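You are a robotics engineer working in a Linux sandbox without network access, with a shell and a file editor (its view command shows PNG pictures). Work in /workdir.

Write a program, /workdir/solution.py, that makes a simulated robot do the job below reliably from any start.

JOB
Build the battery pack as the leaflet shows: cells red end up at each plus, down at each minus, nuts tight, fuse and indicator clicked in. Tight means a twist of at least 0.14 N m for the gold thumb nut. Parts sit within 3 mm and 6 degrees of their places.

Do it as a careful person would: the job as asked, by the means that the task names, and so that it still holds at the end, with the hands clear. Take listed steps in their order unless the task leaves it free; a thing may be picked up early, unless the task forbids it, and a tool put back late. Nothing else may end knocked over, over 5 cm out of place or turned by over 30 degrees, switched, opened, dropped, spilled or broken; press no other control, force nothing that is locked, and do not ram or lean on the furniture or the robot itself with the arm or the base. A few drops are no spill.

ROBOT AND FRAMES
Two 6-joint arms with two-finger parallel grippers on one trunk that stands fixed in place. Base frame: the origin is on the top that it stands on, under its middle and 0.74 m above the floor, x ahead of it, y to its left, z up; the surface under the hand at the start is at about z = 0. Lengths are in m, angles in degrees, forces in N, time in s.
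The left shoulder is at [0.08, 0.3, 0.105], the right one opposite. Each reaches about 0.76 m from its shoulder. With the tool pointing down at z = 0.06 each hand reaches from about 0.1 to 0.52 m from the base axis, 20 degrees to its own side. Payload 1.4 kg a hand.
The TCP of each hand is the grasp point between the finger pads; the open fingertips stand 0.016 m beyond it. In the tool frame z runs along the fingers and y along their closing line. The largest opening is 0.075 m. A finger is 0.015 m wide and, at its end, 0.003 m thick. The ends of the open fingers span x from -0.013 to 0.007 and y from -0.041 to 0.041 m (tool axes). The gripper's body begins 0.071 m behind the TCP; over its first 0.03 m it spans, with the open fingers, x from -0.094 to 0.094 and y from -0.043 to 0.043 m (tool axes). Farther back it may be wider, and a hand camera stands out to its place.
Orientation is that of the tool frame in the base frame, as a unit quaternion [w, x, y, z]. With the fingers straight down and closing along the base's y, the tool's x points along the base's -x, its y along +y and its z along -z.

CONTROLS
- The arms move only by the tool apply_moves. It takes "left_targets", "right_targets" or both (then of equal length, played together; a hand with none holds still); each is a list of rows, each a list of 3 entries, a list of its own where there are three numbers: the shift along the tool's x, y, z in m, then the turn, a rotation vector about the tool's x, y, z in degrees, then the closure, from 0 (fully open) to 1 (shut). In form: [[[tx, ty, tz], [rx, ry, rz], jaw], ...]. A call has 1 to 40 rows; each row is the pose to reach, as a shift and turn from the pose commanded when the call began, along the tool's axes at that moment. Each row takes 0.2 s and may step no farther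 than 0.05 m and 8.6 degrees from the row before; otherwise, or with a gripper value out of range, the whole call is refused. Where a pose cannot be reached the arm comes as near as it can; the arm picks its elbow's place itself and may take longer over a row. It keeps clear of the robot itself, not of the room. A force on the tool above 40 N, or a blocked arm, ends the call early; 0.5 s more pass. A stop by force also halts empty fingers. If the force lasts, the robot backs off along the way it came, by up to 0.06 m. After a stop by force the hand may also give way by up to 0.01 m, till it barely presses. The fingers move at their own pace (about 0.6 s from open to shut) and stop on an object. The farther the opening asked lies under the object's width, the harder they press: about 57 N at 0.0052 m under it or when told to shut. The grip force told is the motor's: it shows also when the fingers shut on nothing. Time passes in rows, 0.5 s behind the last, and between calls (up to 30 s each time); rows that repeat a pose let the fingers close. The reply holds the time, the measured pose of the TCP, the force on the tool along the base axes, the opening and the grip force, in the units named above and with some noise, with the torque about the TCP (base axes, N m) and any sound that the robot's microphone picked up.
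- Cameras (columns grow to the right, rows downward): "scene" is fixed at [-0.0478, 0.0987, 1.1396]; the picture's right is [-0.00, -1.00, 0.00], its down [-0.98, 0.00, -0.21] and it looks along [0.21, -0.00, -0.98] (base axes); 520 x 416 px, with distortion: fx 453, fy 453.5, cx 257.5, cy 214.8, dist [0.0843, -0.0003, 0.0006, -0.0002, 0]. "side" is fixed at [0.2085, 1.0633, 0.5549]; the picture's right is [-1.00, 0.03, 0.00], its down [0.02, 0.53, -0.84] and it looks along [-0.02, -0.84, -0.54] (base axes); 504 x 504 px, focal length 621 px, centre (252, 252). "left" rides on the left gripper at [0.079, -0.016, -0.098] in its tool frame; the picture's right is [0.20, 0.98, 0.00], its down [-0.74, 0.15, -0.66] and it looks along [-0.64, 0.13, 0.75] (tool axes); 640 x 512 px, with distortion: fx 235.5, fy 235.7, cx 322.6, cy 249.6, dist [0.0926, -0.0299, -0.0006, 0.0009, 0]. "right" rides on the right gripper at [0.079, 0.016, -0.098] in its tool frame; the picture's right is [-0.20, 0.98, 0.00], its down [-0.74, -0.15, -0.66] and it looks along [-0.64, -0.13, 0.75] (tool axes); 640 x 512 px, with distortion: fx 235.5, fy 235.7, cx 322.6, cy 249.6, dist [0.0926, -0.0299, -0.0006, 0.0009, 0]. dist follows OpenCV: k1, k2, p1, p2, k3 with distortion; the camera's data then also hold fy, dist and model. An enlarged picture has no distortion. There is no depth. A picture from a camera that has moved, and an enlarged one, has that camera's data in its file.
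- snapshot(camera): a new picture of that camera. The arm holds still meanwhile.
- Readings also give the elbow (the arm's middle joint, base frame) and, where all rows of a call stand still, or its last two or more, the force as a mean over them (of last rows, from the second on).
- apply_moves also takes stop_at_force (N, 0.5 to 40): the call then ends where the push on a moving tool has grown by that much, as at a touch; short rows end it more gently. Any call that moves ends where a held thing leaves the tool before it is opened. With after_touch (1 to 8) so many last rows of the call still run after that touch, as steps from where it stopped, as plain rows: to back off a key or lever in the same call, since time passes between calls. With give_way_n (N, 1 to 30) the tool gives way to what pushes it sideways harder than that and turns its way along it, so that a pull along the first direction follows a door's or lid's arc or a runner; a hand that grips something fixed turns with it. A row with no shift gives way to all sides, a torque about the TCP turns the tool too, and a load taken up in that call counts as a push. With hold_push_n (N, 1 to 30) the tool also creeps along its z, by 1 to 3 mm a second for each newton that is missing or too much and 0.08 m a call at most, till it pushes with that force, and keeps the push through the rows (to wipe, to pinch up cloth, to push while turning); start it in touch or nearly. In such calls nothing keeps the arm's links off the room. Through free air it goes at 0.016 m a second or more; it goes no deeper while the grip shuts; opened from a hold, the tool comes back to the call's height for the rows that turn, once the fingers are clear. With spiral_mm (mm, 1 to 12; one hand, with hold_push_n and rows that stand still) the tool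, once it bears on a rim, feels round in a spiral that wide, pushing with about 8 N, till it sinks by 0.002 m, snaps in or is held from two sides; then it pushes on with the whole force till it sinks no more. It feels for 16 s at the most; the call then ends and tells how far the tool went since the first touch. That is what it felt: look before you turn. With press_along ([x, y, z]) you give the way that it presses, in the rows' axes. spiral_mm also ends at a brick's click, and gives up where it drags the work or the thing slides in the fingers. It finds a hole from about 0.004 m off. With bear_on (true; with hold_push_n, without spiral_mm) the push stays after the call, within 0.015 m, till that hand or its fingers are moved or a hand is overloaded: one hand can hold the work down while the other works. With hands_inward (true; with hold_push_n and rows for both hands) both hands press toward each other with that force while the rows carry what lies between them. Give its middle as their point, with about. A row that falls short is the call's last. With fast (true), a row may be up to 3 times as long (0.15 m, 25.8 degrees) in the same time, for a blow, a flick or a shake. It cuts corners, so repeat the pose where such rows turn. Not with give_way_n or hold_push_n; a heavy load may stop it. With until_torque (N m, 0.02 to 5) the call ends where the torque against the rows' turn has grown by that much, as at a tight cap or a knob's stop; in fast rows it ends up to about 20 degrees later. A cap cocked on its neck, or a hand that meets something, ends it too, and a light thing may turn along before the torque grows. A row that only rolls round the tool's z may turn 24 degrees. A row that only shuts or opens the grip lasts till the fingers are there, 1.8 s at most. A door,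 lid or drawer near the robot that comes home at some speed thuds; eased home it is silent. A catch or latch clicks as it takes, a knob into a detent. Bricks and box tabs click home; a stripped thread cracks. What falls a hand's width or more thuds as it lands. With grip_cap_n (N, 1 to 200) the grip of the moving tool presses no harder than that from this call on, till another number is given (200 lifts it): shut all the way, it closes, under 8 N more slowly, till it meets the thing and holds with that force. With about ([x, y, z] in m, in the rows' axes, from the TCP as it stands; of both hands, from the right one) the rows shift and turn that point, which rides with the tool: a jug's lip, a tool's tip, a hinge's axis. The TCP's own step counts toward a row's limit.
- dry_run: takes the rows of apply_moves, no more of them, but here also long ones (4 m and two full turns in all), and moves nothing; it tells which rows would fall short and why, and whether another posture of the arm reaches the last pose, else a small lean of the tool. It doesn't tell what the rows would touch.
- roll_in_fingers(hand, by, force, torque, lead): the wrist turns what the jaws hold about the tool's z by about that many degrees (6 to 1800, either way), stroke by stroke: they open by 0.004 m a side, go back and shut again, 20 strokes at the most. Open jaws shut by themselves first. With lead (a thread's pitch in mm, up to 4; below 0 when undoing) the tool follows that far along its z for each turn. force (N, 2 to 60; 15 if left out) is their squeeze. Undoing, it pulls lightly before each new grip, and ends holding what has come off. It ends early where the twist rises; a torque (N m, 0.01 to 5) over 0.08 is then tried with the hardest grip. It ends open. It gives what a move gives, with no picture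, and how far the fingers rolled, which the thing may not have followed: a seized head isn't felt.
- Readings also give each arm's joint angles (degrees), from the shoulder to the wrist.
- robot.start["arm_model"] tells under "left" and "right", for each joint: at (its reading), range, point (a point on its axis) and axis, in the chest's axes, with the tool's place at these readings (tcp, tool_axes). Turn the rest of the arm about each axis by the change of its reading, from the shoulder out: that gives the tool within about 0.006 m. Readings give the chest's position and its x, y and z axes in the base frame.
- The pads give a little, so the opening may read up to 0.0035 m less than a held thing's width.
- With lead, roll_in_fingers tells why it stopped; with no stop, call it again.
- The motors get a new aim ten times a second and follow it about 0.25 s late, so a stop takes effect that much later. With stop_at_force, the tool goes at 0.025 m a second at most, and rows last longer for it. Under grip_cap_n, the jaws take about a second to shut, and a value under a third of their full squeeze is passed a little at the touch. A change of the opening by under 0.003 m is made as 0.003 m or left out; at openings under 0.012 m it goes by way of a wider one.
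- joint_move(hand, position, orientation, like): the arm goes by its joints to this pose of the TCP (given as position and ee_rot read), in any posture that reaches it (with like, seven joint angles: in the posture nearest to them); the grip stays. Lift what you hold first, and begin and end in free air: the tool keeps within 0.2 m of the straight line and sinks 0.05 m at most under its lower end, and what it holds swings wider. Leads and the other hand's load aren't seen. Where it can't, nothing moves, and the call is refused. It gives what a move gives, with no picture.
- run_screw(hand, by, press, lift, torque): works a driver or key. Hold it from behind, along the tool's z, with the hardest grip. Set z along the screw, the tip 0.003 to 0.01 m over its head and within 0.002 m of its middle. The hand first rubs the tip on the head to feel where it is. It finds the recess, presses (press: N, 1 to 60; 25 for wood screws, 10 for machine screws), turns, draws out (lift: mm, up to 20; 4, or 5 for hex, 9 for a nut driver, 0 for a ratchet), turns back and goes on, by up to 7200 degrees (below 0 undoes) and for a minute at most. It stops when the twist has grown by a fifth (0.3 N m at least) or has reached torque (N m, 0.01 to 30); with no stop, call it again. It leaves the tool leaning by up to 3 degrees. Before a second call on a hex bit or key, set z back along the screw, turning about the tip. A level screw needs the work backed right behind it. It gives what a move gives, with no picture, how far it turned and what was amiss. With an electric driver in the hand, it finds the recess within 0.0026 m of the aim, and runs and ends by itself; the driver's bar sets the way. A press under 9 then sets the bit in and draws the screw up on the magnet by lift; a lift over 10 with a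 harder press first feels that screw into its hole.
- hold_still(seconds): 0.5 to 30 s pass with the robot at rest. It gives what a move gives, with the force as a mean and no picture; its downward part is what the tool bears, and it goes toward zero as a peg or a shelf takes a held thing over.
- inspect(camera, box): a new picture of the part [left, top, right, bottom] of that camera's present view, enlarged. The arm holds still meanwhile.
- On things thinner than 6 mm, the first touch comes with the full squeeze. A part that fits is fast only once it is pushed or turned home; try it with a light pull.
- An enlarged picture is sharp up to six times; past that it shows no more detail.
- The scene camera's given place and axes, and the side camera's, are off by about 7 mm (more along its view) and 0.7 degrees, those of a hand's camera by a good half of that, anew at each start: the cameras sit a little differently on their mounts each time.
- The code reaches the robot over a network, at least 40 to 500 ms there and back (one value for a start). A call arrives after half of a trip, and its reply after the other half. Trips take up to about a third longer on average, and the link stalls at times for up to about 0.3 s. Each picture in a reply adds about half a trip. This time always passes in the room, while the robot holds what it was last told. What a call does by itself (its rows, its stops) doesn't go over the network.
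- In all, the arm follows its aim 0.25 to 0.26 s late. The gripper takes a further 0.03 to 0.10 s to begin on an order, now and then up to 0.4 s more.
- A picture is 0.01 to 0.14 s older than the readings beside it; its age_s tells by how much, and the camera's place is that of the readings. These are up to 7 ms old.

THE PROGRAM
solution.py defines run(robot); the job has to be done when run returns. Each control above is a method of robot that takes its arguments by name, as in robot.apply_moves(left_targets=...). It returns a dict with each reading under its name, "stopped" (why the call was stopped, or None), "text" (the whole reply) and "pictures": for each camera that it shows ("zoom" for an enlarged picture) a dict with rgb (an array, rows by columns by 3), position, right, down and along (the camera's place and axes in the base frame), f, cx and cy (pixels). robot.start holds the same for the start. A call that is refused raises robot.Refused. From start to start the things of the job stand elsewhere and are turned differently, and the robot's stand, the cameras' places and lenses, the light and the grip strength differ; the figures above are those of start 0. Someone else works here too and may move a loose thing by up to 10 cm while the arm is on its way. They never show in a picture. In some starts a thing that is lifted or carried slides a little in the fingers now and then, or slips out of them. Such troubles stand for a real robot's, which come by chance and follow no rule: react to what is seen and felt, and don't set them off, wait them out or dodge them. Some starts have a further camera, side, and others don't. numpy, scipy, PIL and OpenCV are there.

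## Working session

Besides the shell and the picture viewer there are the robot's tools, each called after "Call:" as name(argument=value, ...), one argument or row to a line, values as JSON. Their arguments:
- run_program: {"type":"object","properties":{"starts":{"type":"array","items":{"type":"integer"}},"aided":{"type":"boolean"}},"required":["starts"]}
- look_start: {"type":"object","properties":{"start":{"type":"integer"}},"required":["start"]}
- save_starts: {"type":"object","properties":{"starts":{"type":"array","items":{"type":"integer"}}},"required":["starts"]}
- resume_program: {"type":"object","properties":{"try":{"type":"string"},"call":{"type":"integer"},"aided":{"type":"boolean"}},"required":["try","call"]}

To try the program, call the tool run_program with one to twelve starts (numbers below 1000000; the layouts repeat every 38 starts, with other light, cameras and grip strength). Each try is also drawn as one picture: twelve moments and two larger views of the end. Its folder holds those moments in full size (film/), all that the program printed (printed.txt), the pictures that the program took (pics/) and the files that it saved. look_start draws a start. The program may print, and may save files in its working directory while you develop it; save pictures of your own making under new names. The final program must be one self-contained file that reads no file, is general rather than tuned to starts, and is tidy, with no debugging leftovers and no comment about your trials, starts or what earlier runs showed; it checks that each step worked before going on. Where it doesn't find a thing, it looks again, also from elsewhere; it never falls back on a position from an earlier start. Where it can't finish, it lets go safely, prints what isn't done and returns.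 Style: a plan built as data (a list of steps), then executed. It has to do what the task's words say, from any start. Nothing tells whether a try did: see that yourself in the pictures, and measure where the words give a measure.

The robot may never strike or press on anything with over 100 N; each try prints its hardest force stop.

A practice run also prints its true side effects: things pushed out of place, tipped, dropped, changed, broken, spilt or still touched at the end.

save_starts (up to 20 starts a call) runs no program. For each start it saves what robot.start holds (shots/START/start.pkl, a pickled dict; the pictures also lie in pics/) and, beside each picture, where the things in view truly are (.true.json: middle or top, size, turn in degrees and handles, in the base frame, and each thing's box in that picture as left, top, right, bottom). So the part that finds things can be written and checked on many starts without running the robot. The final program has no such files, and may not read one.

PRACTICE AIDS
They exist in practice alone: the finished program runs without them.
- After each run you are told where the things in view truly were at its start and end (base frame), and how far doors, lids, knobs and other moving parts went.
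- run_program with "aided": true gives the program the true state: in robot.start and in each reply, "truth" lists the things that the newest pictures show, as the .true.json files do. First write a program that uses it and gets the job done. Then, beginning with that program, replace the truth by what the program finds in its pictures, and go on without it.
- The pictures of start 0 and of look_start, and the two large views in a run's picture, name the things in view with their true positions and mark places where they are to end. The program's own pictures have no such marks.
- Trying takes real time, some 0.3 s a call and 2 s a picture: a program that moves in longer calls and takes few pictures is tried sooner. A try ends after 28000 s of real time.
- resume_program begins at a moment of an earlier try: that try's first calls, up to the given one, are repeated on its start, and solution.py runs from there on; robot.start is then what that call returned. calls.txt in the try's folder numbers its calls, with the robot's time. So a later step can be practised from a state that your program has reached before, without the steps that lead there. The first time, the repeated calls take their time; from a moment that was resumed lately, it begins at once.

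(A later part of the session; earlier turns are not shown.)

```bash
cd /workdir && wc -l src/*.py && ls runs | tail -12 && cat src/h_plan.py
```

```text
   187 src/a_geom.py
   374 src/b_sight.py
   185 src/c_parts.py
   170 src/d_belief.py
   162 src/e_arm.py
   245 src/f_bench.py
   198 src/g_eyes.py
   227 src/h_plan.py
   251 src/i_find.py
   208 src/j_work.py
   362 src/k_seat.py
   272 src/l_job.py
  2841 total
042_start19
043_start19
044_start19
045_start19
046_start19
047_start19
048_start40
048_start43
048_start47
048_start50
048_start56
048_start58
import heapq
import itertools

from g_eyes import *

# ------------------------------------------------- which hand holds it how

JAW_SPARE = 0.016
HOVER, AIR_BACK = 0.035, 0.04
EXCHANGE_COST = 5.0


def in_mm(length):
    return int(round(length / MM))


def strain(room):
    """The cost of coming so near a joint's limit (degrees)."""
    return np.where(room > JOINT_ROOM, np.maximum(9 - room, 0) ** 2 / 25 + 0.2 / (1 + np.abs(room) / 10), np.inf)


def crowding(room):
    """The cost of having so little room (m)."""
    return np.where(room > -0.0012, (np.maximum(0.005 - room, 0) / 0.003) ** 2, np.inf)


def backed(T, way):
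    return T @ pose((0, 0, -way))


def raised(T, way):
    return shifted(T, way * Z)


class Hold:
    """An arm's grip on a part that is at a place; grasp is the tool's pose in the part's frame."""

    def __init__(self, arm, grip, place, twin, cost):
        self.arm, self.grip, self.place, self.twin, self.cost = arm, grip, place, twin, cost
        self.grasp = twin @ grip.T
        self.tool = place @ self.grasp
        self.opening = grip.width + JAW_SPARE
        self.in_air = False


class Planner:
    """Finds the holds by which a part gets from where it is to its seat, changing hands or grips if it must."""

    def __init__(self, bench, thing):
        self.bench, self.thing, self.kind = bench, thing, thing.kind
        self.obstacles = bench.obstacles([thing])
        self.banks, self.tables = {}, {}

    def strains(self, arm, grip, places, away, way):
        """For each place and twin of the part, the strain of holding it there and going so far away."""
        tools = places[:, None] @ self.kind.twins @ grip.T
        cost = np.full(tools.shape[:2], np.inf)
        near = arm.chain.room(arm.chain.solve(tools)) > -7
        near[:, 1:] &= not grip.rough
        if near.any():
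            q = arm.readings_for(np.stack([tools[near], away(tools[near], way)]))
            cost[near] = strain(arm.chain.room(q).min(0)) + np.abs(q[0, :, 5]) / 600
        return cost

    def crowded(self, hold, lift):
        """The cost of the want of room to take a part up from a place or to put it there, and of balks near it."""
        arm, room = hold.arm, self.bench.room
        q = arm.readings_for(np.array([raised(hold.tool, h) for h in (0, 0.012, 0.026, lift)]))
        least = room(arm, q, in_mm(hold.opening), self.obstacles + [(self.kind.shape, hold.place)]).min()
        if least > -0.0012:
            least = min(least, room(arm, q[:1], in_mm(hold.grip.width), self.obstacles)[0],
                        room(arm, q[-1:], in_mm(hold.grip.width), self.obstacles, (self.kind, inv(hold.grasp)))[0] + 0.003)
        return float(crowding(least)) + 1.5 * sum(gap(arm.chain.tool(barred), hold.tool)[0] < 0.1 for barred in arm.barred)

    def hold_at(self, arm, grip, place, lift):
        """The best of an arm's holds with one grip at a place."""
        cost = self.strains(arm, grip, place[None], raised, lift)[0]
        best = None
        for k in np.argsort(cost):
            if cost[k] >= (best.cost if best else np.inf):
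                break
            hold = Hold(arm, grip, place, self.kind.twins[k], cost[k])
            hold.cost += self.crowded(hold, lift)
            if hold.cost < (best.cost if best else np.inf):
                best = hold
        return best

    def bank(self, where):
        """Places at which the part may change hands."""
        if where not in self.banks:
            rng = self.bench.rng
            if where == "air":
                count = 12000 // len(self.kind.twins) + 600
                middles = rng.uniform([0.16, -0.14, 0.11], [0.42, 0.14, 0.26], (count, 3))
                places = pose(middles, Rotation.random(count, rng).as_matrix()) @ pose(-self.kind.shape.middle)
            else:
                rest = min(self.kind.rests, key=lambda rest: angle(rest[2, :3], self.thing.pose[2, :3]))
                if self.kind in (CELL, SPACER, BRIDGE) and abs(rest[2, 2]) < 0.5:
                    rest = self.kind.rests[0]
                yaws = [0] if self.kind.round else range(0, 360 // len(self.kind.twins), 20)
                places = np.array([flat(x, y, 0, yaw) @ rest for x, y in self.bench.free_spots(self.kind) for yaw in yaws])
            self.banks[where] = places.reshape(-1, 4, 4)
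        return self.banks[where]

    def table(self, where, arm, grip):
        key = (where, arm, grip)
        if key not in self.tables:
            away, way = (backed, AIR_BACK) if where == "air" else (raised, HOVER)
            self.tables[key] = self.strains(arm, grip, self.bank(where), away, way)
        return self.tables[key]

    def on_table(self, giver, taker):
        """The holds for standing the part on a free spot and taking it anew."""
        cost = self.table("table", *giver).min(1, initial=np.inf) + self.table("table", *taker).min(1, initial=np.inf)
        best = (np.inf, None, None)
        for k in np.argsort(cost)[:6]:
            if cost[k] + 0.3 < best[0]:
                put = self.hold_at(*giver, self.bank("table")[k], HOVER)
                take = put and self.hold_at(*taker, self.bank("table")[k], HOVER)
                if take and put.cost + take.cost < best[0]:
                    best = (put.cost + take.cost, put, take)
        return best

    def hands_apart(self, giver, taker):
        """For each twin of the taker's grip, the cost of the want of room between the hands and round the part."""
        (first, held), (second, grip) = giver, taker
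        tools = self.kind.twins @ grip.T
        least = np.inf
        for shut, wide in ((held.width, grip.width + JAW_SPARE), (held.width + JAW_SPARE, grip.width)):
            skin, margins = hand_skin(second.side, in_mm(wide))
            others = [(hand_shape(first.side, in_mm(shut)), held.T)] + [(self.kind.shape, pose())] * (wide > grip.width)
            least = np.minimum(least, nearest(spread_over(tools, skin), margins, others) - 0.002)
        return crowding(least)

    def in_air(self, giver, taker):
        """The holds for passing the part from hand to hand."""
        best = (np.inf, None, None)
        apart = self.hands_apart(giver, taker)
        if np.isinf(apart).all():
            return best
        twins, count = self.kind.twins, len(self.kind.twins)
        gives, takes = self.table("air", *giver), self.table("air", *taker)
        useful = np.flatnonzero(np.isfinite(gives.min(1) + takes.min(1)))
        cost = gives[useful, :, None] + takes[useful, None, :] + apart[(np.arange(count) - np.arange(count)[:, None]) % count]
        cost += 4 * self.bank("air")[useful, 2, 3][:, None, None]
        pairs = cost.reshape(len(useful), count * count)
        for k in np.argsort(pairs.min(1))[:12]:
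            i, j = divmod(pairs[k].argmin(), count)
            if pairs[k].min() + 0.3 < best[0]:
                place = self.bank("air")[useful[k]] @ twins[i]
                give, take = Hold(*giver, place, twins[0], 0), Hold(*taker, place, twins[(j - i) % count], 0)
                total = pairs[k].min() + self.crowded_in_air(give, take)
                best = min(best, (total, give, take), key=lambda option: option[0])
        return best

    def crowded_in_air(self, give, take):
        q = [hold.arm.readings_for(np.array([hold.tool, backed(hold.tool, AIR_BACK)])) for hold in (give, take)]
        least = np.inf
        for hold, own, mate, theirs in ((give, q[0], take, q[1]), (take, q[1], give, q[0])):
            wide, load = in_mm(hold.opening), (self.kind, inv(hold.grasp))
            least = min(least, self.bench.room(hold.arm, own, wide, self.obstacles, load).min() - 0.012,
                        self.bench.room(hold.arm, own, wide, [], None, (theirs[0], in_mm(mate.grip.width))).min())
        return float(crowding(least))

    def rough_grips(self):
        """Grips from all round on a small part as it lies."""
        corners = carry(self.thing.pose, self.kind.shape.corners)
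        middle, low = carry(self.thing.pose, self.kind.shape.middle), corners[:, 2].min()
        for yaw, tilt in itertools.product(range(0, 360, 15), (0, 15, -15, 30, -30, -45, -60)):
            across = (corners - middle) @ rot(Z, yaw)[:, 1]
            grip = pinch(np.r_[middle[:2], low + 0.006] / MM, yaw, tilt, 2 * np.abs(across).max() / MM, depth=2.5 - abs(tilt) / 30)
            if grip.width < FULL_OPENING - JAW_SPARE:
                yield Grip(inv(self.thing.pose) @ grip.T, grip.width, grip.depth, abs(tilt) / 30 + grip.width / 0.01, rough=True)

    def first_holds(self, grips):
        holds = (self.hold_at(arm, grip, self.thing.pose, HOVER) for grip in grips for arm in self.bench.arms)
        return [hold for hold in holds if hold]

    def chain(self, seat, lift):
        """The cheapest holds, in turn, from where the part is to the seat: taken, then given up and taken anew, then seated."""
        arms, thing = self.bench.arms, self.thing
        holder = thing.parent if isinstance(thing.parent, Arm) else None
        nodes = [(arm, grip) for arm in arms for grip in self.kind.grips]
        if holder:
            starts = [Hold(holder, holder.grip_now(), thing.pose, np.eye(4), 0.0)]
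        else:
            starts = self.first_holds(self.kind.grips) or self.first_holds(self.kind.edge_grips) or sorted(
                self.first_holds(self.rough_grips()), key=lambda hold: hold.cost + hold.grip.cost)[:6]
        last = nodes + [(holder, starts[0].grip)] if holder and not holder.grip.rough else nodes
        ends = {node: self.hold_at(*node, seat, lift) for node in last}
        ends = {node: hold for node, hold in ends.items() if hold}
        if not starts or not ends:
            raise Trouble(f"no hand can {'seat' if starts else 'take'} the {self.kind.name}")
        least = min(hold.cost + node[1].cost for node, hold in ends.items())

        def to_go(node):
            return min(ends[node].cost if node in ends else np.inf, EXCHANGE_COST + least)

        order = itertools.count()
        queue = [(hold.cost + hold.grip.cost + to_go((hold.arm, hold.grip)), next(order), hold.cost + hold.grip.cost, [hold], None)
                 for hold in starts]
        heapq.heapify(queue)
        reached, tried, best = set(), 0, (np.inf, None)
        while queue and queue[0][0] + tried / 60 < best[0] and tried < 1500:
            _, _, cost, holds, coming = heapq.heappop(queue)
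            node = (holds[-1].arm, holds[-1].grip)
            if coming is None and node not in reached:
                reached.add(node)
                if node in ends and cost + ends[node].cost < best[0]:
                    best = (cost + ends[node].cost, holds + [ends[node]])
                for other in nodes if len(holds) < 7 else ():
                    for way in (self.in_air,) * (other[0] is not node[0] and not node[1].rough) + (self.on_table,):
                        rough = cost + EXCHANGE_COST + other[1].cost + 0.5
                        heapq.heappush(queue, (rough + to_go(other), next(order), cost, holds, (way, other)))
            elif coming is not None and coming[1] not in reached:
                way, other = coming
                extra, give, take = way(node, other)
                tried += 1
                if take:
                    give.in_air = way == self.in_air
                    cost += EXCHANGE_COST + other[1].cost + extra
                    heapq.heappush(queue, (cost + to_go(other), next(order), cost, holds + [give, take], None))
        self.tried = tried
        if best[1] is None:
            raise Trouble(f"no way was found to bring the {self.kind.name} to its seat")
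        self.total = best[0]
        return best[1]
```

```bash
cd /workdir && cat src/j_work.py
```

```text
from i_find import *

# -------------------------------------------------------------- the handwork

PARKED = np.array([-60.0, -32, 108, 80, 90, 0])
SEEN, HIDDEN, MISSING = "seen", "hidden", "missing"


class Moved(Trouble):
    """A thing is not quite where the plan took it to be."""


def doubts_about(thing):
    """How far a thing may have gone since it was last seen: a little, or more."""
    if isinstance(thing.parent, Arm):
        A = adjoint(inv(thing.T) @ pose((0, 0, 0.008)))
        return [A @ spread_of(*sizes) @ A.T for sizes in (((1.2, 0.4, 1.2), (1, 2, 1)), ((4, 0.6, 4), (2, 10, 2)))]
    R = thing.pose[:3, :3]
    yaw = 0.01 if thing.kind.round and abs(R[2, 2]) > 0.9 else 1
    if thing.step:
        return [spread_of(0.3, (0.3, 0.3, 0.2 * yaw), R), spread_of((0.7, 0.7, 3), (2, 2, 0.5 * yaw), R)]
    return [spread_of((1.5, 1.5, 0.3), (0.3, 0.3, 1.5 * yaw), R), spread_of((10, 10, 1.5), (1.5, 1.5, 12 * yaw), R)]


def box_round(points, margin):
    return np.vstack([points + margin, points - margin])


class Hands:
    """Takes parts up, passes them on and puts them down, looking at each stage."""

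    def __init__(self, bench, eyes):
        self.bench, self.eyes = bench, eyes

    def look(self, arm, things, points=None, untouched=()):
        """Measure things with a hand's camera, and tell for each whether it is seen, hidden or missing."""
        view = self.eyes.close_up(arm.side, corners_of(things) if points is None else points, 0.014)
        found = []
        for thing in things:
            if thing.kind is BASE:
                self.eyes.follow_pack(view, *doubts_about(thing))
            fit = self.eyes.measure(view, thing, doubts_about(thing)[:1 if thing in untouched or thing.kind is BASE else 2])
            found.append(HIDDEN if fit.count < 25 else SEEN if fit.score >= GOOD_FIT else MISSING)
        return found

    def park(self, arm):
        if np.abs(arm.q - PARKED).max() > 6:
            self.bench.travel(arm, PARKED)

    def go(self, arm, T, opening=None):
        q = arm.readings_for(T)
        if arm.chain.room(q) < 0.3:
            raise Moved(f"the {arm.side} arm doesn't reach")
        self.bench.travel(arm, q, opening)

    def visit(self, arm, things, unlike=()):
        """Take an arm to where its camera sees things well; False if there is no such place."""
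        for _ in range(3):
            try:
                self.bench.travel(arm, self.eyes.vantage(arm, things, unlike))
                return True
            except Trouble:
                self.back_off(arm)
        return False

    def back_off(self, arm):
        """Draw a hand straight back from whatever it is close to."""
        for _ in range(3):
            aims = [arm.pose, raised(arm.pose, 0.025), backed(arm.pose, 0.025)]
            q = arm.readings_for(np.array(aims))
            room = self.bench.own_room(arm, q, arm.opening) + [0.001, 0.002, 0] - (arm.chain.room(q) < [-9, 0.5, 0.5])
            if room[0] > 0.012 or room.argmax() == 0:
                return
            arm.glide(aims[room.argmax()], 0.006)

    def sight(self, arm, thing):
        """Look at the part that a hand is about to take, till it is seen to keep still."""
        first = before = carry(thing.pose, thing.shape.corners)
        for _ in range(6):
            found = self.look(arm, [thing])[0]
            if found != SEEN:
                break
            now = carry(thing.pose, thing.shape.corners)
            if np.linalg.norm(now - first, axis=1).max() > 0.014:
                raise Moved(f"the {thing.kind.name} lies a little elsewhere")
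            if np.linalg.norm(now - before, axis=1).max() < 0.002:
                return
            before = now
        if not isinstance(thing.parent, Arm):
            self.bench.lose(thing)
        raise Trouble(f"the {thing.kind.name} is not where it was")

    def grasp(self, hold, thing, away, way):
        """Come in on a part from so far away, and shut the fingers on it."""
        arm = hold.arm

        def tool(distance):
            return away(thing.pose @ hold.grasp, distance)

        self.go(arm, tool(way), hold.opening)
        self.sight(arm, thing)
        arm.glide(tool(0.02), 0.008)
        arm.settle(tool(0.02), within=0.001, tries=2)
        self.sight(arm, thing)
        arm.glide(tool(0), 0.005)
        arm.settle(tool(0), within=0.0009, tries=3)
        arm.set_jaws(0, grip_cap_n=15 if hold.grip.rough else 200)
        if not (arm.width > 0.007 if hold.grip.rough else -0.0045 < arm.width - hold.grip.width < 0.003):
            width = in_mm(arm.width)
            arm.set_jaws(hold.opening)
            arm.glide(away(arm.pose, way), 0.008)
            thing.examined = False
            thing.loosen(doubts_about(thing)[1])
            raise Trouble(f"the fingers shut to {width} mm on the {thing.kind.name}")
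        pads, meant = pose((0, 0, 0.016 - hold.grip.depth)), inv(hold.grasp)
        slip = offset(pads, inv(arm.pose) @ thing.pose @ hold.grasp @ pads) * [1, 0, 1, 0, 1, 0]
        T = nudge(pads, slip) @ inv(pads) @ meant
        A = adjoint(inv(T) @ pads)
        thing.reset(T, A @ spread_of((0.7, 0.3, 0.7), (1, 1.5, 1)) @ A.T, arm)
        arm.held, arm.grip = thing, copy.copy(hold.grip)
        if hold.grip.rough:
            arm.grip.width = arm.width

    def check_grip(self, arm):
        thing = arm.held
        if arm.width < arm.grip.width - 0.006:
            self.bench.lose(thing)
            raise Trouble(f"the {thing.kind.name} has slipped out")

    def check_held(self, arm):
        self.check_grip(arm)
        if not arm.grip.rough:
            self.look(arm, [arm.held])

    def release(self, arm, parent=None):
        arm.held.attach(parent)
        arm.held = None
        arm.set_jaws(arm.grip.width + JAW_SPARE)

    def take(self, hold, thing):
        arm = hold.arm
        self.park(self.bench.other(arm))
        self.grasp(hold, thing, raised, HOVER)
        arm.glide(raised(arm.pose, HOVER), 0.006)
        self.check_held(arm)

    def stand(self, hold, thing):
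        """Put a held part down on the table."""
        arm, place = hold.arm, hold.place @ hold.twin
        self.park(self.bench.other(arm))
        self.go(arm, raised(hold.tool, HOVER))
        self.check_held(arm)
        tool = place @ inv(thing.T)
        arm.glide(raised(tool, 0.008), 0.008)
        arm.settle(raised(tool, 0.008), within=0.001, tries=2)
        arm.glide(raised(tool, -0.005), 0.003)
        self.release(arm)
        thing.reset(shifted(place, (thing.pose - place)[:3, 3] * [1, 1, 0]), 2 * doubts_about(thing)[0])
        arm.glide(raised(arm.pose, HOVER), 0.006)
        if arm.grip.rough:
            thing.examined = False
            raise Moved(f"the {thing.kind.name} was moved to where it can be gripped")
        self.sight(arm, thing)

    def put_away(self, arm):
        """Stand a held part on a free spot."""
        thing = arm.held
        planner, node = Planner(self.bench, thing), (arm, arm.grip_now())
        hold = planner.on_table(node, node)[1]
        if hold is None:
            raise Trouble(f"there is no place to put the {thing.kind.name} down")
        self.stand(hold, thing)

    def pass_on(self, give, take, thing):
        """Pass a held part to the other hand."""
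        giver, taker = give.arm, take.arm
        self.park(taker)
        self.go(giver, give.tool)
        self.check_held(giver)
        self.grasp(take, thing, backed, AIR_BACK)
        giver.held = None
        giver.set_jaws(give.opening)
        giver.glide(backed(giver.pose, AIR_BACK), 0.008)
        self.check_held(taker)

    def fetch(self, things, seat, lift):
        """Bring one of the things into a hold from which it can be seated; gives that hold and the thing."""
        for _ in range(12):
            holds, thing = self.first_chain(things, seat, lift)
            things = [thing]
            if not isinstance(thing.parent, Arm):
                self.take(holds[0], thing)
            elif len(holds) == 2:
                return holds[1], thing
            elif holds[1].in_air:
                self.pass_on(holds[1], holds[2], thing)
            else:
                self.stand(holds[1], thing)
        raise Trouble(f"the {things[0].kind.name} does not come into a good grip")

    def first_chain(self, things, seat, lift):
        """The holds for the first of the things that can be brought to the seat, if need be close by the robot itself."""
        for self.bench.berth, thing in itertools.product(BERTHS, things):
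            try:
                return Planner(self.bench, thing).chain(seat, lift), thing
            except Trouble as trouble:
                failure = trouble
        raise failure
```

```bash
cd /workdir && cat src/l_job.py && cat src/c_parts.py
```

```text
from k_seat import *

# ----------------------------------------------------------------- the plan

class Step:
    """One line of the plan: an action on the part of a kind whose seat is a pose on another part.

    Heights over the seat (mm): clear of the pack, the mouth where the part enters, and where it may be let go,
    give or take the spare. play is how far it may be to the side and still enter."""

    def __init__(self, text, action, kind, on, seat, clear=0, mouth=0, let_go=0, spare=2.5, play=1.0):
        self.text, self.action, self.kind, self.on, self.seat = text, action, kind, on, seat
        self.clear, self.mouth, self.let_go, self.spare, self.play = (v * MM for v in (clear, mouth, let_go, spare, play))


def make_plan():
    cell = dict(clear=73, mouth=14, let_go=2, play=1.2)
    nut_height = PLATE_TOP + CELL_LENGTH + BRIDGE_HEIGHT
    plan = [Step(f"cell red end up at plus {k + 1}", "seat", CELL, BASE, at(x, 0, PLATE_TOP), **cell)
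            for k, x in enumerate(POCKETS[::2])]
    plan += [Step(f"cell red end down at minus {k + 1}", "seat", CELL, BASE, at(x, 0, PLATE_TOP + CELL_LENGTH, rot(X, 180)), **cell)
             for k, x in enumerate(POCKETS[1::2])]
    plan += [Step("spacer over the cells", "seat", SPACER, BASE, at(0, 0, POST_TOP), 54, 44, 1, play=0.8),
             Step("bridge on the cells", "seat", BRIDGE, BASE, at(0, 0, PLATE_TOP + CELL_LENGTH), 30, 19, 1, play=0.8)]
    plan += [Step(f"nut {k + 1} on its stud", "screw_on", NUT, BASE, at(STUDS[k], 0, nut_height), 21, 9, 5.5, 2.0, 0.8) for k in (0, 1)]
    plan += [Step("both nuts tight", "tighten", NUT, BASE, None),
             Step("fuse clicked in", "click_in", FUSE, BRIDGE, at(FUSE_X, 0, BRIDGE_HEIGHT - FUSE_PINS), 19, 7, 4, 1.6, 0.5),
             Step("indicator clicked in", "click_in", INDICATOR, BRIDGE, at(INDICATOR_X, 0, BRIDGE_HEIGHT - INDICATOR_PLUG),
                  19, 6, 3.5, 1.4, 0.6)]
    return plan


OUTLOOKS = (-60, 45, -10, 85, -100, 20, -35)
TRIES = 8


class Job:
    """Carries the steps out, and recovers from what goes wrong."""

    def __init__(self, robot):
        self.robot = robot
        self.bench = Bench(robot)
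        self.eyes = Eyes(self.bench)
        self.finder, self.hands = Finder(self.bench, self.eyes), Hands(self.bench, self.eyes)
        self.mapped = self.oriented = False

    def swing_to(self, angle):
        for arm in self.bench.arms:
            q = np.r_[angle, PARKED[1:]]
            if np.abs(arm.q - q).max() > 6 and (angle == PARKED[0] or self.bench.own_room(arm, q, arm.opening)[0] > 0):
                self.bench.travel(arm, q)

    def survey(self):
        """Look over the bench with the arms here and there, till nothing is missing."""
        bench, eyes, finder = self.bench, self.eyes, self.finder
        views, first = [], []
        if not self.mapped:
            first = [copy.copy(eyes.lenses["scene"])]
            first[0].name, first[0].arms = "scene", finder.arms_in("scene")
        for k, angle in enumerate(OUTLOOKS):
            self.swing_to(angle)
            views.append(finder.prepared(eyes.panorama("scene")))
            if k == 0 and self.mapped:
                self.recheck(views[0])
            if k or self.mapped:
                finder.search(views[-2:] if bench.all_of(BASE) else views)
            for name in eyes.cameras:
                if k and name != "scene" and finder.missing():
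                    finder.search([finder.prepared(eyes.panorama(name))])
            if not any(kind.grips or kind is BASE or k < 2 and not self.mapped for kind in finder.missing()):
                break
        wanting = [kind.name for kind in finder.missing() if kind not in FIXTURES]
        if bench.all_of(BASE) and not self.mapped:
            finder.map_clutter(views + first)
            self.mapped = finder.disturbed = True
        if wanting:
            finder.mirages.clear()
            print("not found:", ", ".join(wanting))

    def recheck(self, view):
        """Forget the loose things that a view shows to have gone."""
        for thing in list(self.bench.things):
            if thing.parent is None and thing.kind not in FIXTURES:
                fit = self.eyes.fit(view, thing, doubts_about(thing)[0])
                if fit.count >= 25 and fit.score < 0.45:
                    self.bench.lose(thing)

    def get_bearings(self):
        """Let each arm learn its faults from two views of the base, or of what is nearer to it."""
        bench = self.bench
        for arm in bench.arms:
            self.hands.park(bench.other(arm))
            marks = [thing for thing in bench.things if thing.kind in (BASE, TRAY, SPACER)]
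            mark = min(marks, key=lambda thing: np.linalg.norm(thing.pose[:3, 3] - arm.chain.foot) - 0.25 * (thing.kind is BASE))
            places, checked = [], False
            for _ in range(2):
                if self.hands.visit(arm, [mark], places):
                    places.append(arm.camera.pose[:3, 3])
                    checked = checked or self.eyes.check_fingers(arm)
                    if self.hands.look(arm, [mark])[0] == MISSING and mark.kind is BASE:
                        bench.lose(mark)
                        raise Trouble("the base is not where it was")
        self.oriented = True

    def examine(self, thing):
        """See from close by how a part lies."""
        bench = self.bench
        for arm in sorted(bench.arms, key=lambda arm: np.linalg.norm(thing.pose[:3, 3] - arm.chain.foot)):
            self.hands.park(bench.other(arm))
            if self.hands.visit(arm, [thing]):
                view = self.finder.prepared(self.eyes.close_up(arm.side, corners_of([thing]), 0.05))
                fit = self.eyes.fit(view, thing, doubts_about(thing)[1])
                bench.lose(thing)
                if thing not in self.finder.search([view]):
                    if fit.score < FINE_FIT or fit.count < 25:
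                        self.finder.mirages.append((thing.kind, thing.pose))
                        raise Trouble(f"the {thing.kind.name} is not where it was")
                    self.finder.take_in(thing.kind, view, fit)
                break
        thing.examined = True

    def look_in_seat(self, step):
        """See whether a part that was lost over its seat has got into it."""
        bench = self.bench
        thing = bench.add(step.kind, pose(), np.eye(6))
        thing.reset(raised(step.seat, step.let_go / 2), spread_of((0.6, 0.6, 2.5), (1, 1, 0.3)), bench.all_of(step.on)[0])
        found = HIDDEN
        for arm in bench.arms:
            self.hands.park(bench.other(arm))
            if found == HIDDEN and self.hands.visit(arm, [thing, thing.parent]):
                found = self.hands.look(arm, bench.pack() + [thing], box_round(corners_of([thing]), 0.03), [thing])[-1]
        if found == SEEN:
            thing.step = thing.bound_for = step
        else:
            bench.lose(thing)

    def take_stock(self, step):
        """Make sure that the base and the parts for a step are known, and that the arms have their bearings."""
        bench = self.bench
        for thing in list(bench.lost):
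            bound_for, thing.bound_for = thing.bound_for, None
            if bound_for and bench.all_of(bound_for.on) and not self.fitted_by(bound_for):
                self.look_in_seat(bound_for)
        if any(kind in (BASE, step.kind) for kind in self.finder.missing()) or bench.lost or not self.mapped:
            self.survey()
        if not bench.all_of(BASE):
            raise Trouble("the base is not to be found")
        if not self.oriented:
            self.get_bearings()

    def loose(self, kind):
        """The parts of a kind that are still to be fitted: one in hand, else first those most in the way."""
        bench = self.bench
        things = [thing for thing in bench.all_of(kind) if not thing.step]
        if not things:
            raise Trouble(f"no {kind.name} is to be found")
        base = bench.all_of(BASE)[0]
        return [thing for thing in things if thing.parent] or sorted(
            things, key=lambda thing: gap(thing.pose, base.pose)[0] + 0.15 * self.finder.over(TRAY, thing.pose[:3, 3]))

    def fitted_by(self, step):
        return next((thing for thing in self.bench.all_of(step.kind) if thing.step and np.allclose(thing.step.seat, step.seat)), None)

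    def bring_in(self, step):
        """Fetch a part and lower it into its seat, still held."""
        things = self.loose(step.kind)
        if not things[0].examined and not things[0].parent:
            self.examine(things[0])
        hold, thing = self.hands.fetch(things, self.bench.all_of(step.on)[0].pose @ step.seat, step.clear)
        seating = Seating(self.hands, step, thing, hold.arm)
        seating.insert(hold.twin)
        return seating

    def seat(self, step):
        if not self.fitted_by(step):
            seating = self.bring_in(step)
            seating.leave()
            seating.confirm()
        thing = self.fitted_by(step)
        if abs(thing.T[2, 3] - step.seat[2, 3]) > 0.003:
            thing.attach(None)
            thing.step = None
            raise Trouble(f"the {thing.kind.name} sits too high")

    def screw_on(self, step):
        if not self.fitted_by(step):
            seating = self.bring_in(step)
            arm, nut, grasp = seating.arm, seating.thing, inv(seating.thing.T)
            seating.expect(seating.height())
            arm.held = None
            Screwing(self.hands, nut).catch_thread(arm, grasp)
            arm.set_jaws(0.036)
            arm.glide(raised(arm.pose, 0.025), 0.006)
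            seating.confirm()
        Screwing(self.hands, self.fitted_by(step)).run_down()

    def tighten(self, step):
        """Tighten the nuts by turns, so that the bridge stays level, till neither gives."""
        nuts, firm = [Screwing(self.hands, nut) for nut in self.bench.all_of(step.kind) if nut.step], []
        if len(nuts) < 2:
            raise Trouble("a nut is not on its stud")
        for nut in nuts[::-1] * 10:
            firm.append(nut.tighten())
            if firm[-2:] == [True, True]:
                return
        raise Trouble("the nuts do not come tight")

    def click_in(self, step):
        thing = self.fitted_by(step)
        if thing:
            seating = Seating(self.hands, step, thing, self.bench.arms[0])
            seating.seat = step.seat @ min(thing.kind.twins, key=lambda twin: gap(step.seat @ twin, thing.T)[1])
            seating.press_on_top()
        else:
            seating = self.bring_in(step)
            seating.press_held()
            seating.leave(0 if seating.clicked else 0.002)
        seating.confirm()
        if seating.height() > (0.0022 if seating.clicked else 0.0008) or not (seating.clicked or thing):
            raise Trouble(f"the {step.kind.name} has not clicked in")

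    def recover(self):
        """Free the hands, see what they still hold, and find what is lost."""
        for arm in self.bench.arms:
            arm.rest()
            if arm.held and arm.width < arm.grip.width - 0.006:
                self.bench.lose(arm.held)
            if not arm.held:
                arm.set_jaws(max(arm.width + 0.012, 0.036) if arm.width < 0.05 else arm.width, grip_cap_n=200)
        for arm in sorted(self.bench.arms, key=lambda arm: bool(arm.held)):
            self.hands.back_off(arm)

    def carry_out(self, step):
        failure, self.bench.berth = None, BERTHS[0]
        for arm in self.bench.arms:
            arm.barred.clear()
        for _ in range(TRIES):
            try:
                if failure:
                    self.recover()
                self.take_stock(step)
                return getattr(self, step.action)(step)
            except (Trouble, self.robot.Refused) as trouble:
                failure = trouble
                print(f"{step.text}: {trouble}")
        raise Trouble(str(failure))

    def clear_hands(self):
        """Put down what is still held, and take both arms out of the way."""
        self.recover()
        for arm in self.bench.arms:
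            if arm.held:
                self.hands.put_away(arm)
        for arm in self.bench.arms:
            self.hands.park(arm)


def run(robot):
    job, steps = Job(robot), make_plan()
    try:
        while steps:
            job.carry_out(steps[0])
            print("done:", steps.pop(0).text)
    except Trouble as trouble:
        print("gave up:", trouble)
    finally:
        if steps:
            print("not done:", "; ".join(step.text for step in steps))
        try:
            job.clear_hands()
        except (Trouble, robot.Refused) as trouble:
            print("the hands could not be cleared:", trouble)
import itertools
from functools import lru_cache

from b_sight import *

# ------------------------------------------------------ the parts (mm)

POCKETS = [-57.5, -34.5, -11.5, 11.5, 34.5, 57.5]
STUDS = [-82.0, 82.0]
PLATE_TOP, POCKET_RIM, POST_TOP, STUD_TOP = 8.0, 22.0, 48.0, 92.0
CELL_LENGTH, BRIDGE_HEIGHT = 65.0, 10.0
FUSE_X, FUSE_PINS, INDICATOR_X, INDICATOR_PLUG = -36.0, 7.0, 30.0, 6.0
FULL_OPENING = 0.075


def at(x, y, z, R=np.eye(3)):
    return pose(np.array([x, y, z]) * MM, R)


def plus_sign(x, y, z, length, width):
    a, b = length / 2, width / 2
    return [[x + i, y + j, z] for i, j in ((a, b), (b, b), (b, a), (-b, a), (-b, b), (-a, b),
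                                           (-a, -b), (-b, -b), (-b, -a), (b, -a), (b, -b), (a, -b))]


class Grip:
    """A way to hold a part: the tool's pose in the part's frame, and the width between the pads.

    A rough grip isn't square to the part, and serves only to move it to another spot."""

    def __init__(self, T, width, depth, cost=0.0, rough=False):
        self.T, self.width, self.depth, self.cost, self.rough = T, width, depth, cost, rough


def pinch(point, yaw, tilt, width, cost=0.0, depth=8.0):
    """The grip at a point of a part, with the fingertips so deep beyond it."""
    return Grip(at(*point, rot(Z, yaw) @ rot(Y, tilt) @ DOWN) @ at(0, 0, depth - 16), width * MM, depth * MM, cost)


class Kind:
    """A sort of thing: its shape, the turns that leave it the same, how it can be held and lie, and be taken if on edge."""

    def __init__(self, name, shape, same_after=360, grips=(), lying=((X, 0),), edge_grips=()):
        self.name, self.shape, self.grips, self.edge_grips = name, shape, list(grips), list(edge_grips)
        self.round = same_after < 90
        self.twins = spin(Z, np.arange(0, 360, same_after))
        self.skin = np.vstack([solid.skin(0.006) for solid in shape.solids]) if grips else None
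        self.rests = []
        for axis, deg in lying:
            R = rot(axis, deg)
            self.rests.append(pose(-np.r_[(R @ shape.middle)[:2], (shape.corners @ R[2]).min()], R))


def base_kind():
    solids = [block(0, 0, 2.1, PLATE_TOP - 0.1, 196, 68, "dark", 5, 0.7),
              block(0, 0, PLATE_TOP, POCKET_RIM, 139.8, 27.7, "any"),
              block(-88, -22, PLATE_TOP, 17.8, 15.7, 15.7, "red", 1.5, 0.5)]
    for x in STUDS:
        solids += [turned(x, 0, [(PLATE_TOP, 6), (POST_TOP, 6)], "gold", 6),
                   turned(x, 0, [(POST_TOP, 3), (STUD_TOP - 2, 3), (STUD_TOP, 1.9)], "any", 16)]
    mouths = [ring(x, 0, POCKET_RIM, 10.6) for x in POCKETS]
    marks = [Mark(mouth, "dark") for mouth in mouths]
    marks += [Mark(ring(x, 0, PLATE_TOP + 0.1, 5), "bright", mouth) for x, mouth in zip(POCKETS, mouths)]
    marks += [Mark(plus_sign(x, -24, PLATE_TOP, 12.4, 3.15), "red") for x in POCKETS[::2]]
    marks += [Mark(oblong(x, -24, PLATE_TOP, 12.4, 3.2), "bright") for x in POCKETS[1::2]]
    return Kind("base", Shape(solids, marks + [Mark(ring(-88, -22, 17.9, 3.5), "bright")]))


def cell_kind():
    shape = Shape([turned(0, 0, [(0, 8.2), (0.8, 9), (52, 9)], "teal", 32),
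                   turned(0, 0, [(52, 9.03), (64.2, 9.03), (CELL_LENGTH, 8.2)], "red", 32)],
                  [Mark(ring(0, 0, CELL_LENGTH, 3.95), "any")])
    grips = [pinch((0, 0, z), 0, axial + tilt, 18, abs(tilt) / 30)
             for z, axial in ((57.5, 0), (7.5, 180)) for tilt in (0, 15, -15, 30, -30, 45, -45)]
    grips += [pinch((0, 0, 32.5), 0, tilt, 18, 0.5 + abs(abs(tilt) - 90) / 60)
              for tilt in (90, -90, 60, -60, 120, -120)]
    return Kind("cell", shape, 15, grips, [(X, 0), (X, 180), (X, 90)])


def bar_grips(yaws):
    return [pinch((x, 0, 5.5), yaw, tilt, 30, abs(x) / 50 + abs(90 - abs(90 - abs(tilt))) / 30,
                  4.0 - 2.5 * abs(math.sin(math.radians(tilt))))
            for x in (0, -25, 25, -45, 45, -72, 72) for yaw in yaws for tilt in (0, 15, -15, 30, -30, 45, -45, 60, 180, 150, -150)]


def edge_grips(sides, thickness):
    for side, x, yaw, tilt in itertools.product(sides, (0, -45, 45, -72, 72), (0, 180), (0, 30, -30, 45, -45, 60)):
        grip = pinch((x, 0, 7), yaw, tilt, thickness, abs(x) / 50 + abs(tilt) / 30, 7 - abs(tilt) / 15)
        grip.T = at(0, 0, thickness / 2, rot(X, side)) @ grip.T
        yield grip


def spacer_kind():
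    holes = [(x, 9.85) for x in POCKETS] + [(x, 3.9) for x in STUDS]
    marks = [Mark(ring(x, 0, 0, r), "hole", ring(x, 0, 7.3, r)) for x, r in holes]
    return Kind("spacer", Shape([block(0, 0, 0, 8, 184, 30, "yellow", 4.2, 0.5)], marks), 180, bar_grips([0]),
                [(X, 0), (X, 90)], edge_grips([90], 8))


def bridge_kind():
    top = BRIDGE_HEIGHT
    solids = [block(0, 0, 0, top, 184, 30, "any", 4, 0.4), block(-64, 0, 0, top + 0.1, 15.7, 30.1, "red")]
    marks = [Mark(ring(x, 0, top - 0.8, 3.6), "dark") for x in STUDS]
    marks += [Mark(oblong(FUSE_X + dx, 0, top - 0.8, 6.4, 2.1), "dark") for dx in (-6, 6)]
    marks += [Mark(oblong(INDICATOR_X, 5, top - 0.8, 12.4, 5.3), "dark")]
    return Kind("bridge", Shape(solids, marks), 360, bar_grips([0, 180]),
                [(X, 0), (X, 180), (X, 90), (X, -90)], edge_grips([90, -90], top))


def nut_kind():
    shape = Shape([turned(0, 0, [(4.5, 10.26), (13, 10.26)], "gold"), turned(0, 0, [(0, 6.5), (4.5, 6.5)], "gold")],
                  [Mark(ring(0, 0, 13, 4.0), "any")] + [Mark(ring(0, 0, 0, r)[::-1], "any") for r in (6.3, 3.3)])
    grips = [pinch((0, 0, 8.5), 0, axial + tilt, 20.8, abs(tilt) / 15, 5 - abs(tilt) / 15)
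             for axial in (0, 180) for tilt in (0, 10, -10, 20, -20, 30, -30, 45, -45)]
    grips += [pinch((0, 0, 8.5), 0, tilt, 20.8, 4, 2) for tilt in (65, -65, 90, -90, 115, -115)]
    return Kind("nut", shape, 15, grips, [(X, 0), (X, 180), (X, 90), (X, 50)])


def fuse_kind():
    solids = [block(0, 0, FUSE_PINS, 21.5, 23.8, 8.4, "orange"), block(0, 0, 21.5, 24, 25.6, 9.5, "orange")]
    solids += [Solid(np.vstack([oblong(x, 0, FUSE_PINS, 5, 1.8), oblong(x, 0, 0.8, 5, 1.8), oblong(x, 0, 0, 3.4, 0.9)]),
                     "any") for x in (-6, 6)]
    grips = [pinch((0, 0, 15), 90, sign * tilt, 24.5, abs(sign * tilt + 25) / 45, 6 if tilt < 30 else -0.5 if sign < 0 else 0.5)
             for tilt in (0, 20, 40, 47, 55, 62, 70, 80, 90, 100, 112, 125) for sign in (1, -1) if tilt or sign > 0]
    return Kind("fuse", Shape(solids), 180, grips, [(X, 88), (Y, 90), (X, 180)])


def indicator_kind():
    plug = Solid(np.vstack([oblong(0, 5, INDICATOR_PLUG, 12, 4.9), oblong(0, 5, 0.8, 12, 4.9), oblong(0, 5, 0, 11, 4)]), "dark")
    solids = [block(0, 0, INDICATOR_PLUG + 0.2, 20, 36, 21.9, "blue", 2, 0.6), plug]
    marks = [Mark(oblong(0, 2.2, 20.2, 30, 13), "dark"), Mark(ring(12, -7.4, 20.6, 2.0), "bright")]
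    grips = [pinch((0, 0, 14), yaw, tilt, 36, abs(90 - abs(90 - abs(tilt))) / 30, 5 - 3 * abs(math.sin(math.radians(tilt))))
             for yaw in (90, -90) for tilt in (0, 15, -15, 30, -30, 45, -45, 60, -60, 90, -90, 135, -135, 180)]
    return Kind("indicator", Shape(solids, marks), 360, grips, [(X, 23), (X, 180), (X, 90), (X, -90)])


def leaflet_kind():
    def patch(left, right, low, high, cue):
        return Mark(on_leaflet(oblong((left + right) / 2, (low + high) / 2, 0, right - left, high - low)), cue)

    sheet = patch(-210, 210, 0, 297, "any")
    stand = Solid(np.vstack([sheet.outline / MM, [[-210, 200, 0], [210, 200, 0]]]), "none")
    return Kind("leaflet", Shape([stand], [sheet, patch(8, 193, 12.7, 76, "dark"), patch(111, 146, 33.1, 54.3, "any"),
                                           patch(54, 78.5, 38.6, 49.3, "orange"), patch(34, 47, 30, 59, "red")]))


def on_leaflet(points):
    """Points on the leaflet's sloping sheet, from their places across it and up it."""
    return np.asarray(points, float) @ rot(X, 58.5).T


LEAFLET = leaflet_kind()
TRAY = Kind("cell tray", Shape([block(0, 0, 0, 16, 144, 88, "none", 3)], [Mark(oblong(0, 0, 16, 144, 88, 3), "bright")]), 180)
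HOLDER = Kind("fuse holder", Shape([block(0, 0, 0, 10, 96, 32, "dark", 2)]), 180)
REST = Kind("rest", Shape([block(0, 0, 0, 6, 132, 104, "none")] + [block(x, 0, 0, 16, 16, 104, "none") for x in (-58, 58)]), 180)
BASE, CELL, SPACER, BRIDGE = base_kind(), cell_kind(), spacer_kind(), bridge_kind()
NUT, FUSE, INDICATOR = nut_kind(), fuse_kind(), indicator_kind()

# A finger's cross-sections: z, its far x, its near x, its thickness.
FINGER = [(16.4, -4.5, 6.5, 3.1), (-10, -30, 6.5, 6.85), (-42, -56, 7, 18.4), (-62, -90, 8, 26)]
CAMERA_MOUNTS = {"left": at(78.65, -16.25, -97.55, rot_of(np.radians([-34.37, -27.96, 74.69]))),
                 "right": at(78.6, 16.3, -98.45, rot_of(np.radians([-29.50, -36.25, 96.79])))}


@lru_cache(maxsize=None)
def hand_shape(side, opening):
    """The gripper in its tool frame for an opening in mm: fingertips first, then finger blades, then the rest."""
    def section(sign, z, far, near, thick):
        y = opening / 2 + 0.035 * (16 - max(z, -42))
        return [[far, sign * y, z], [near, sign * y, z], [near, sign * (y + thick), z], [far + thick, sign * (y + thick), z]]

    solids = [Solid(section(sign, *upper) + section(sign, *lower), "dark" if k < 2 else "none")
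              for k, (upper, lower) in enumerate(zip(FINGER, FINGER[1:])) for sign in (-1, 1)]
    y = CAMERA_MOUNTS[side][1, 3] / MM
    return Shape(solids + [block(-44, 0, -90, -62, 104, max(86, opening + 52), "none"),
                           turned(-44, 0, [(-170, 32), (-90, 32)], "none", 12), block(-82, 0, -112, -88, 28, 40, "none"),
                           block(80, y, -118, -92, 26, 26, "none"), block(28, y / 2, -128, -106, 84, 30, "none")])


@lru_cache(maxsize=None)
def hand_skin(side, opening):
    """Points on the gripper, and the room that each should be given."""
    sizes = [(3.5, 0.0)] * 2 + [(7, 1.5)] * 2 + [(13, 5.0)] * 7
    skins = [(solid.skin(spacing * MM), room * MM) for solid, (spacing, room) in zip(hand_shape(side, opening).solids, sizes)]
    return np.vstack([p for p, _ in skins]), np.concatenate([np.full(len(p), room) for p, room in skins])
```

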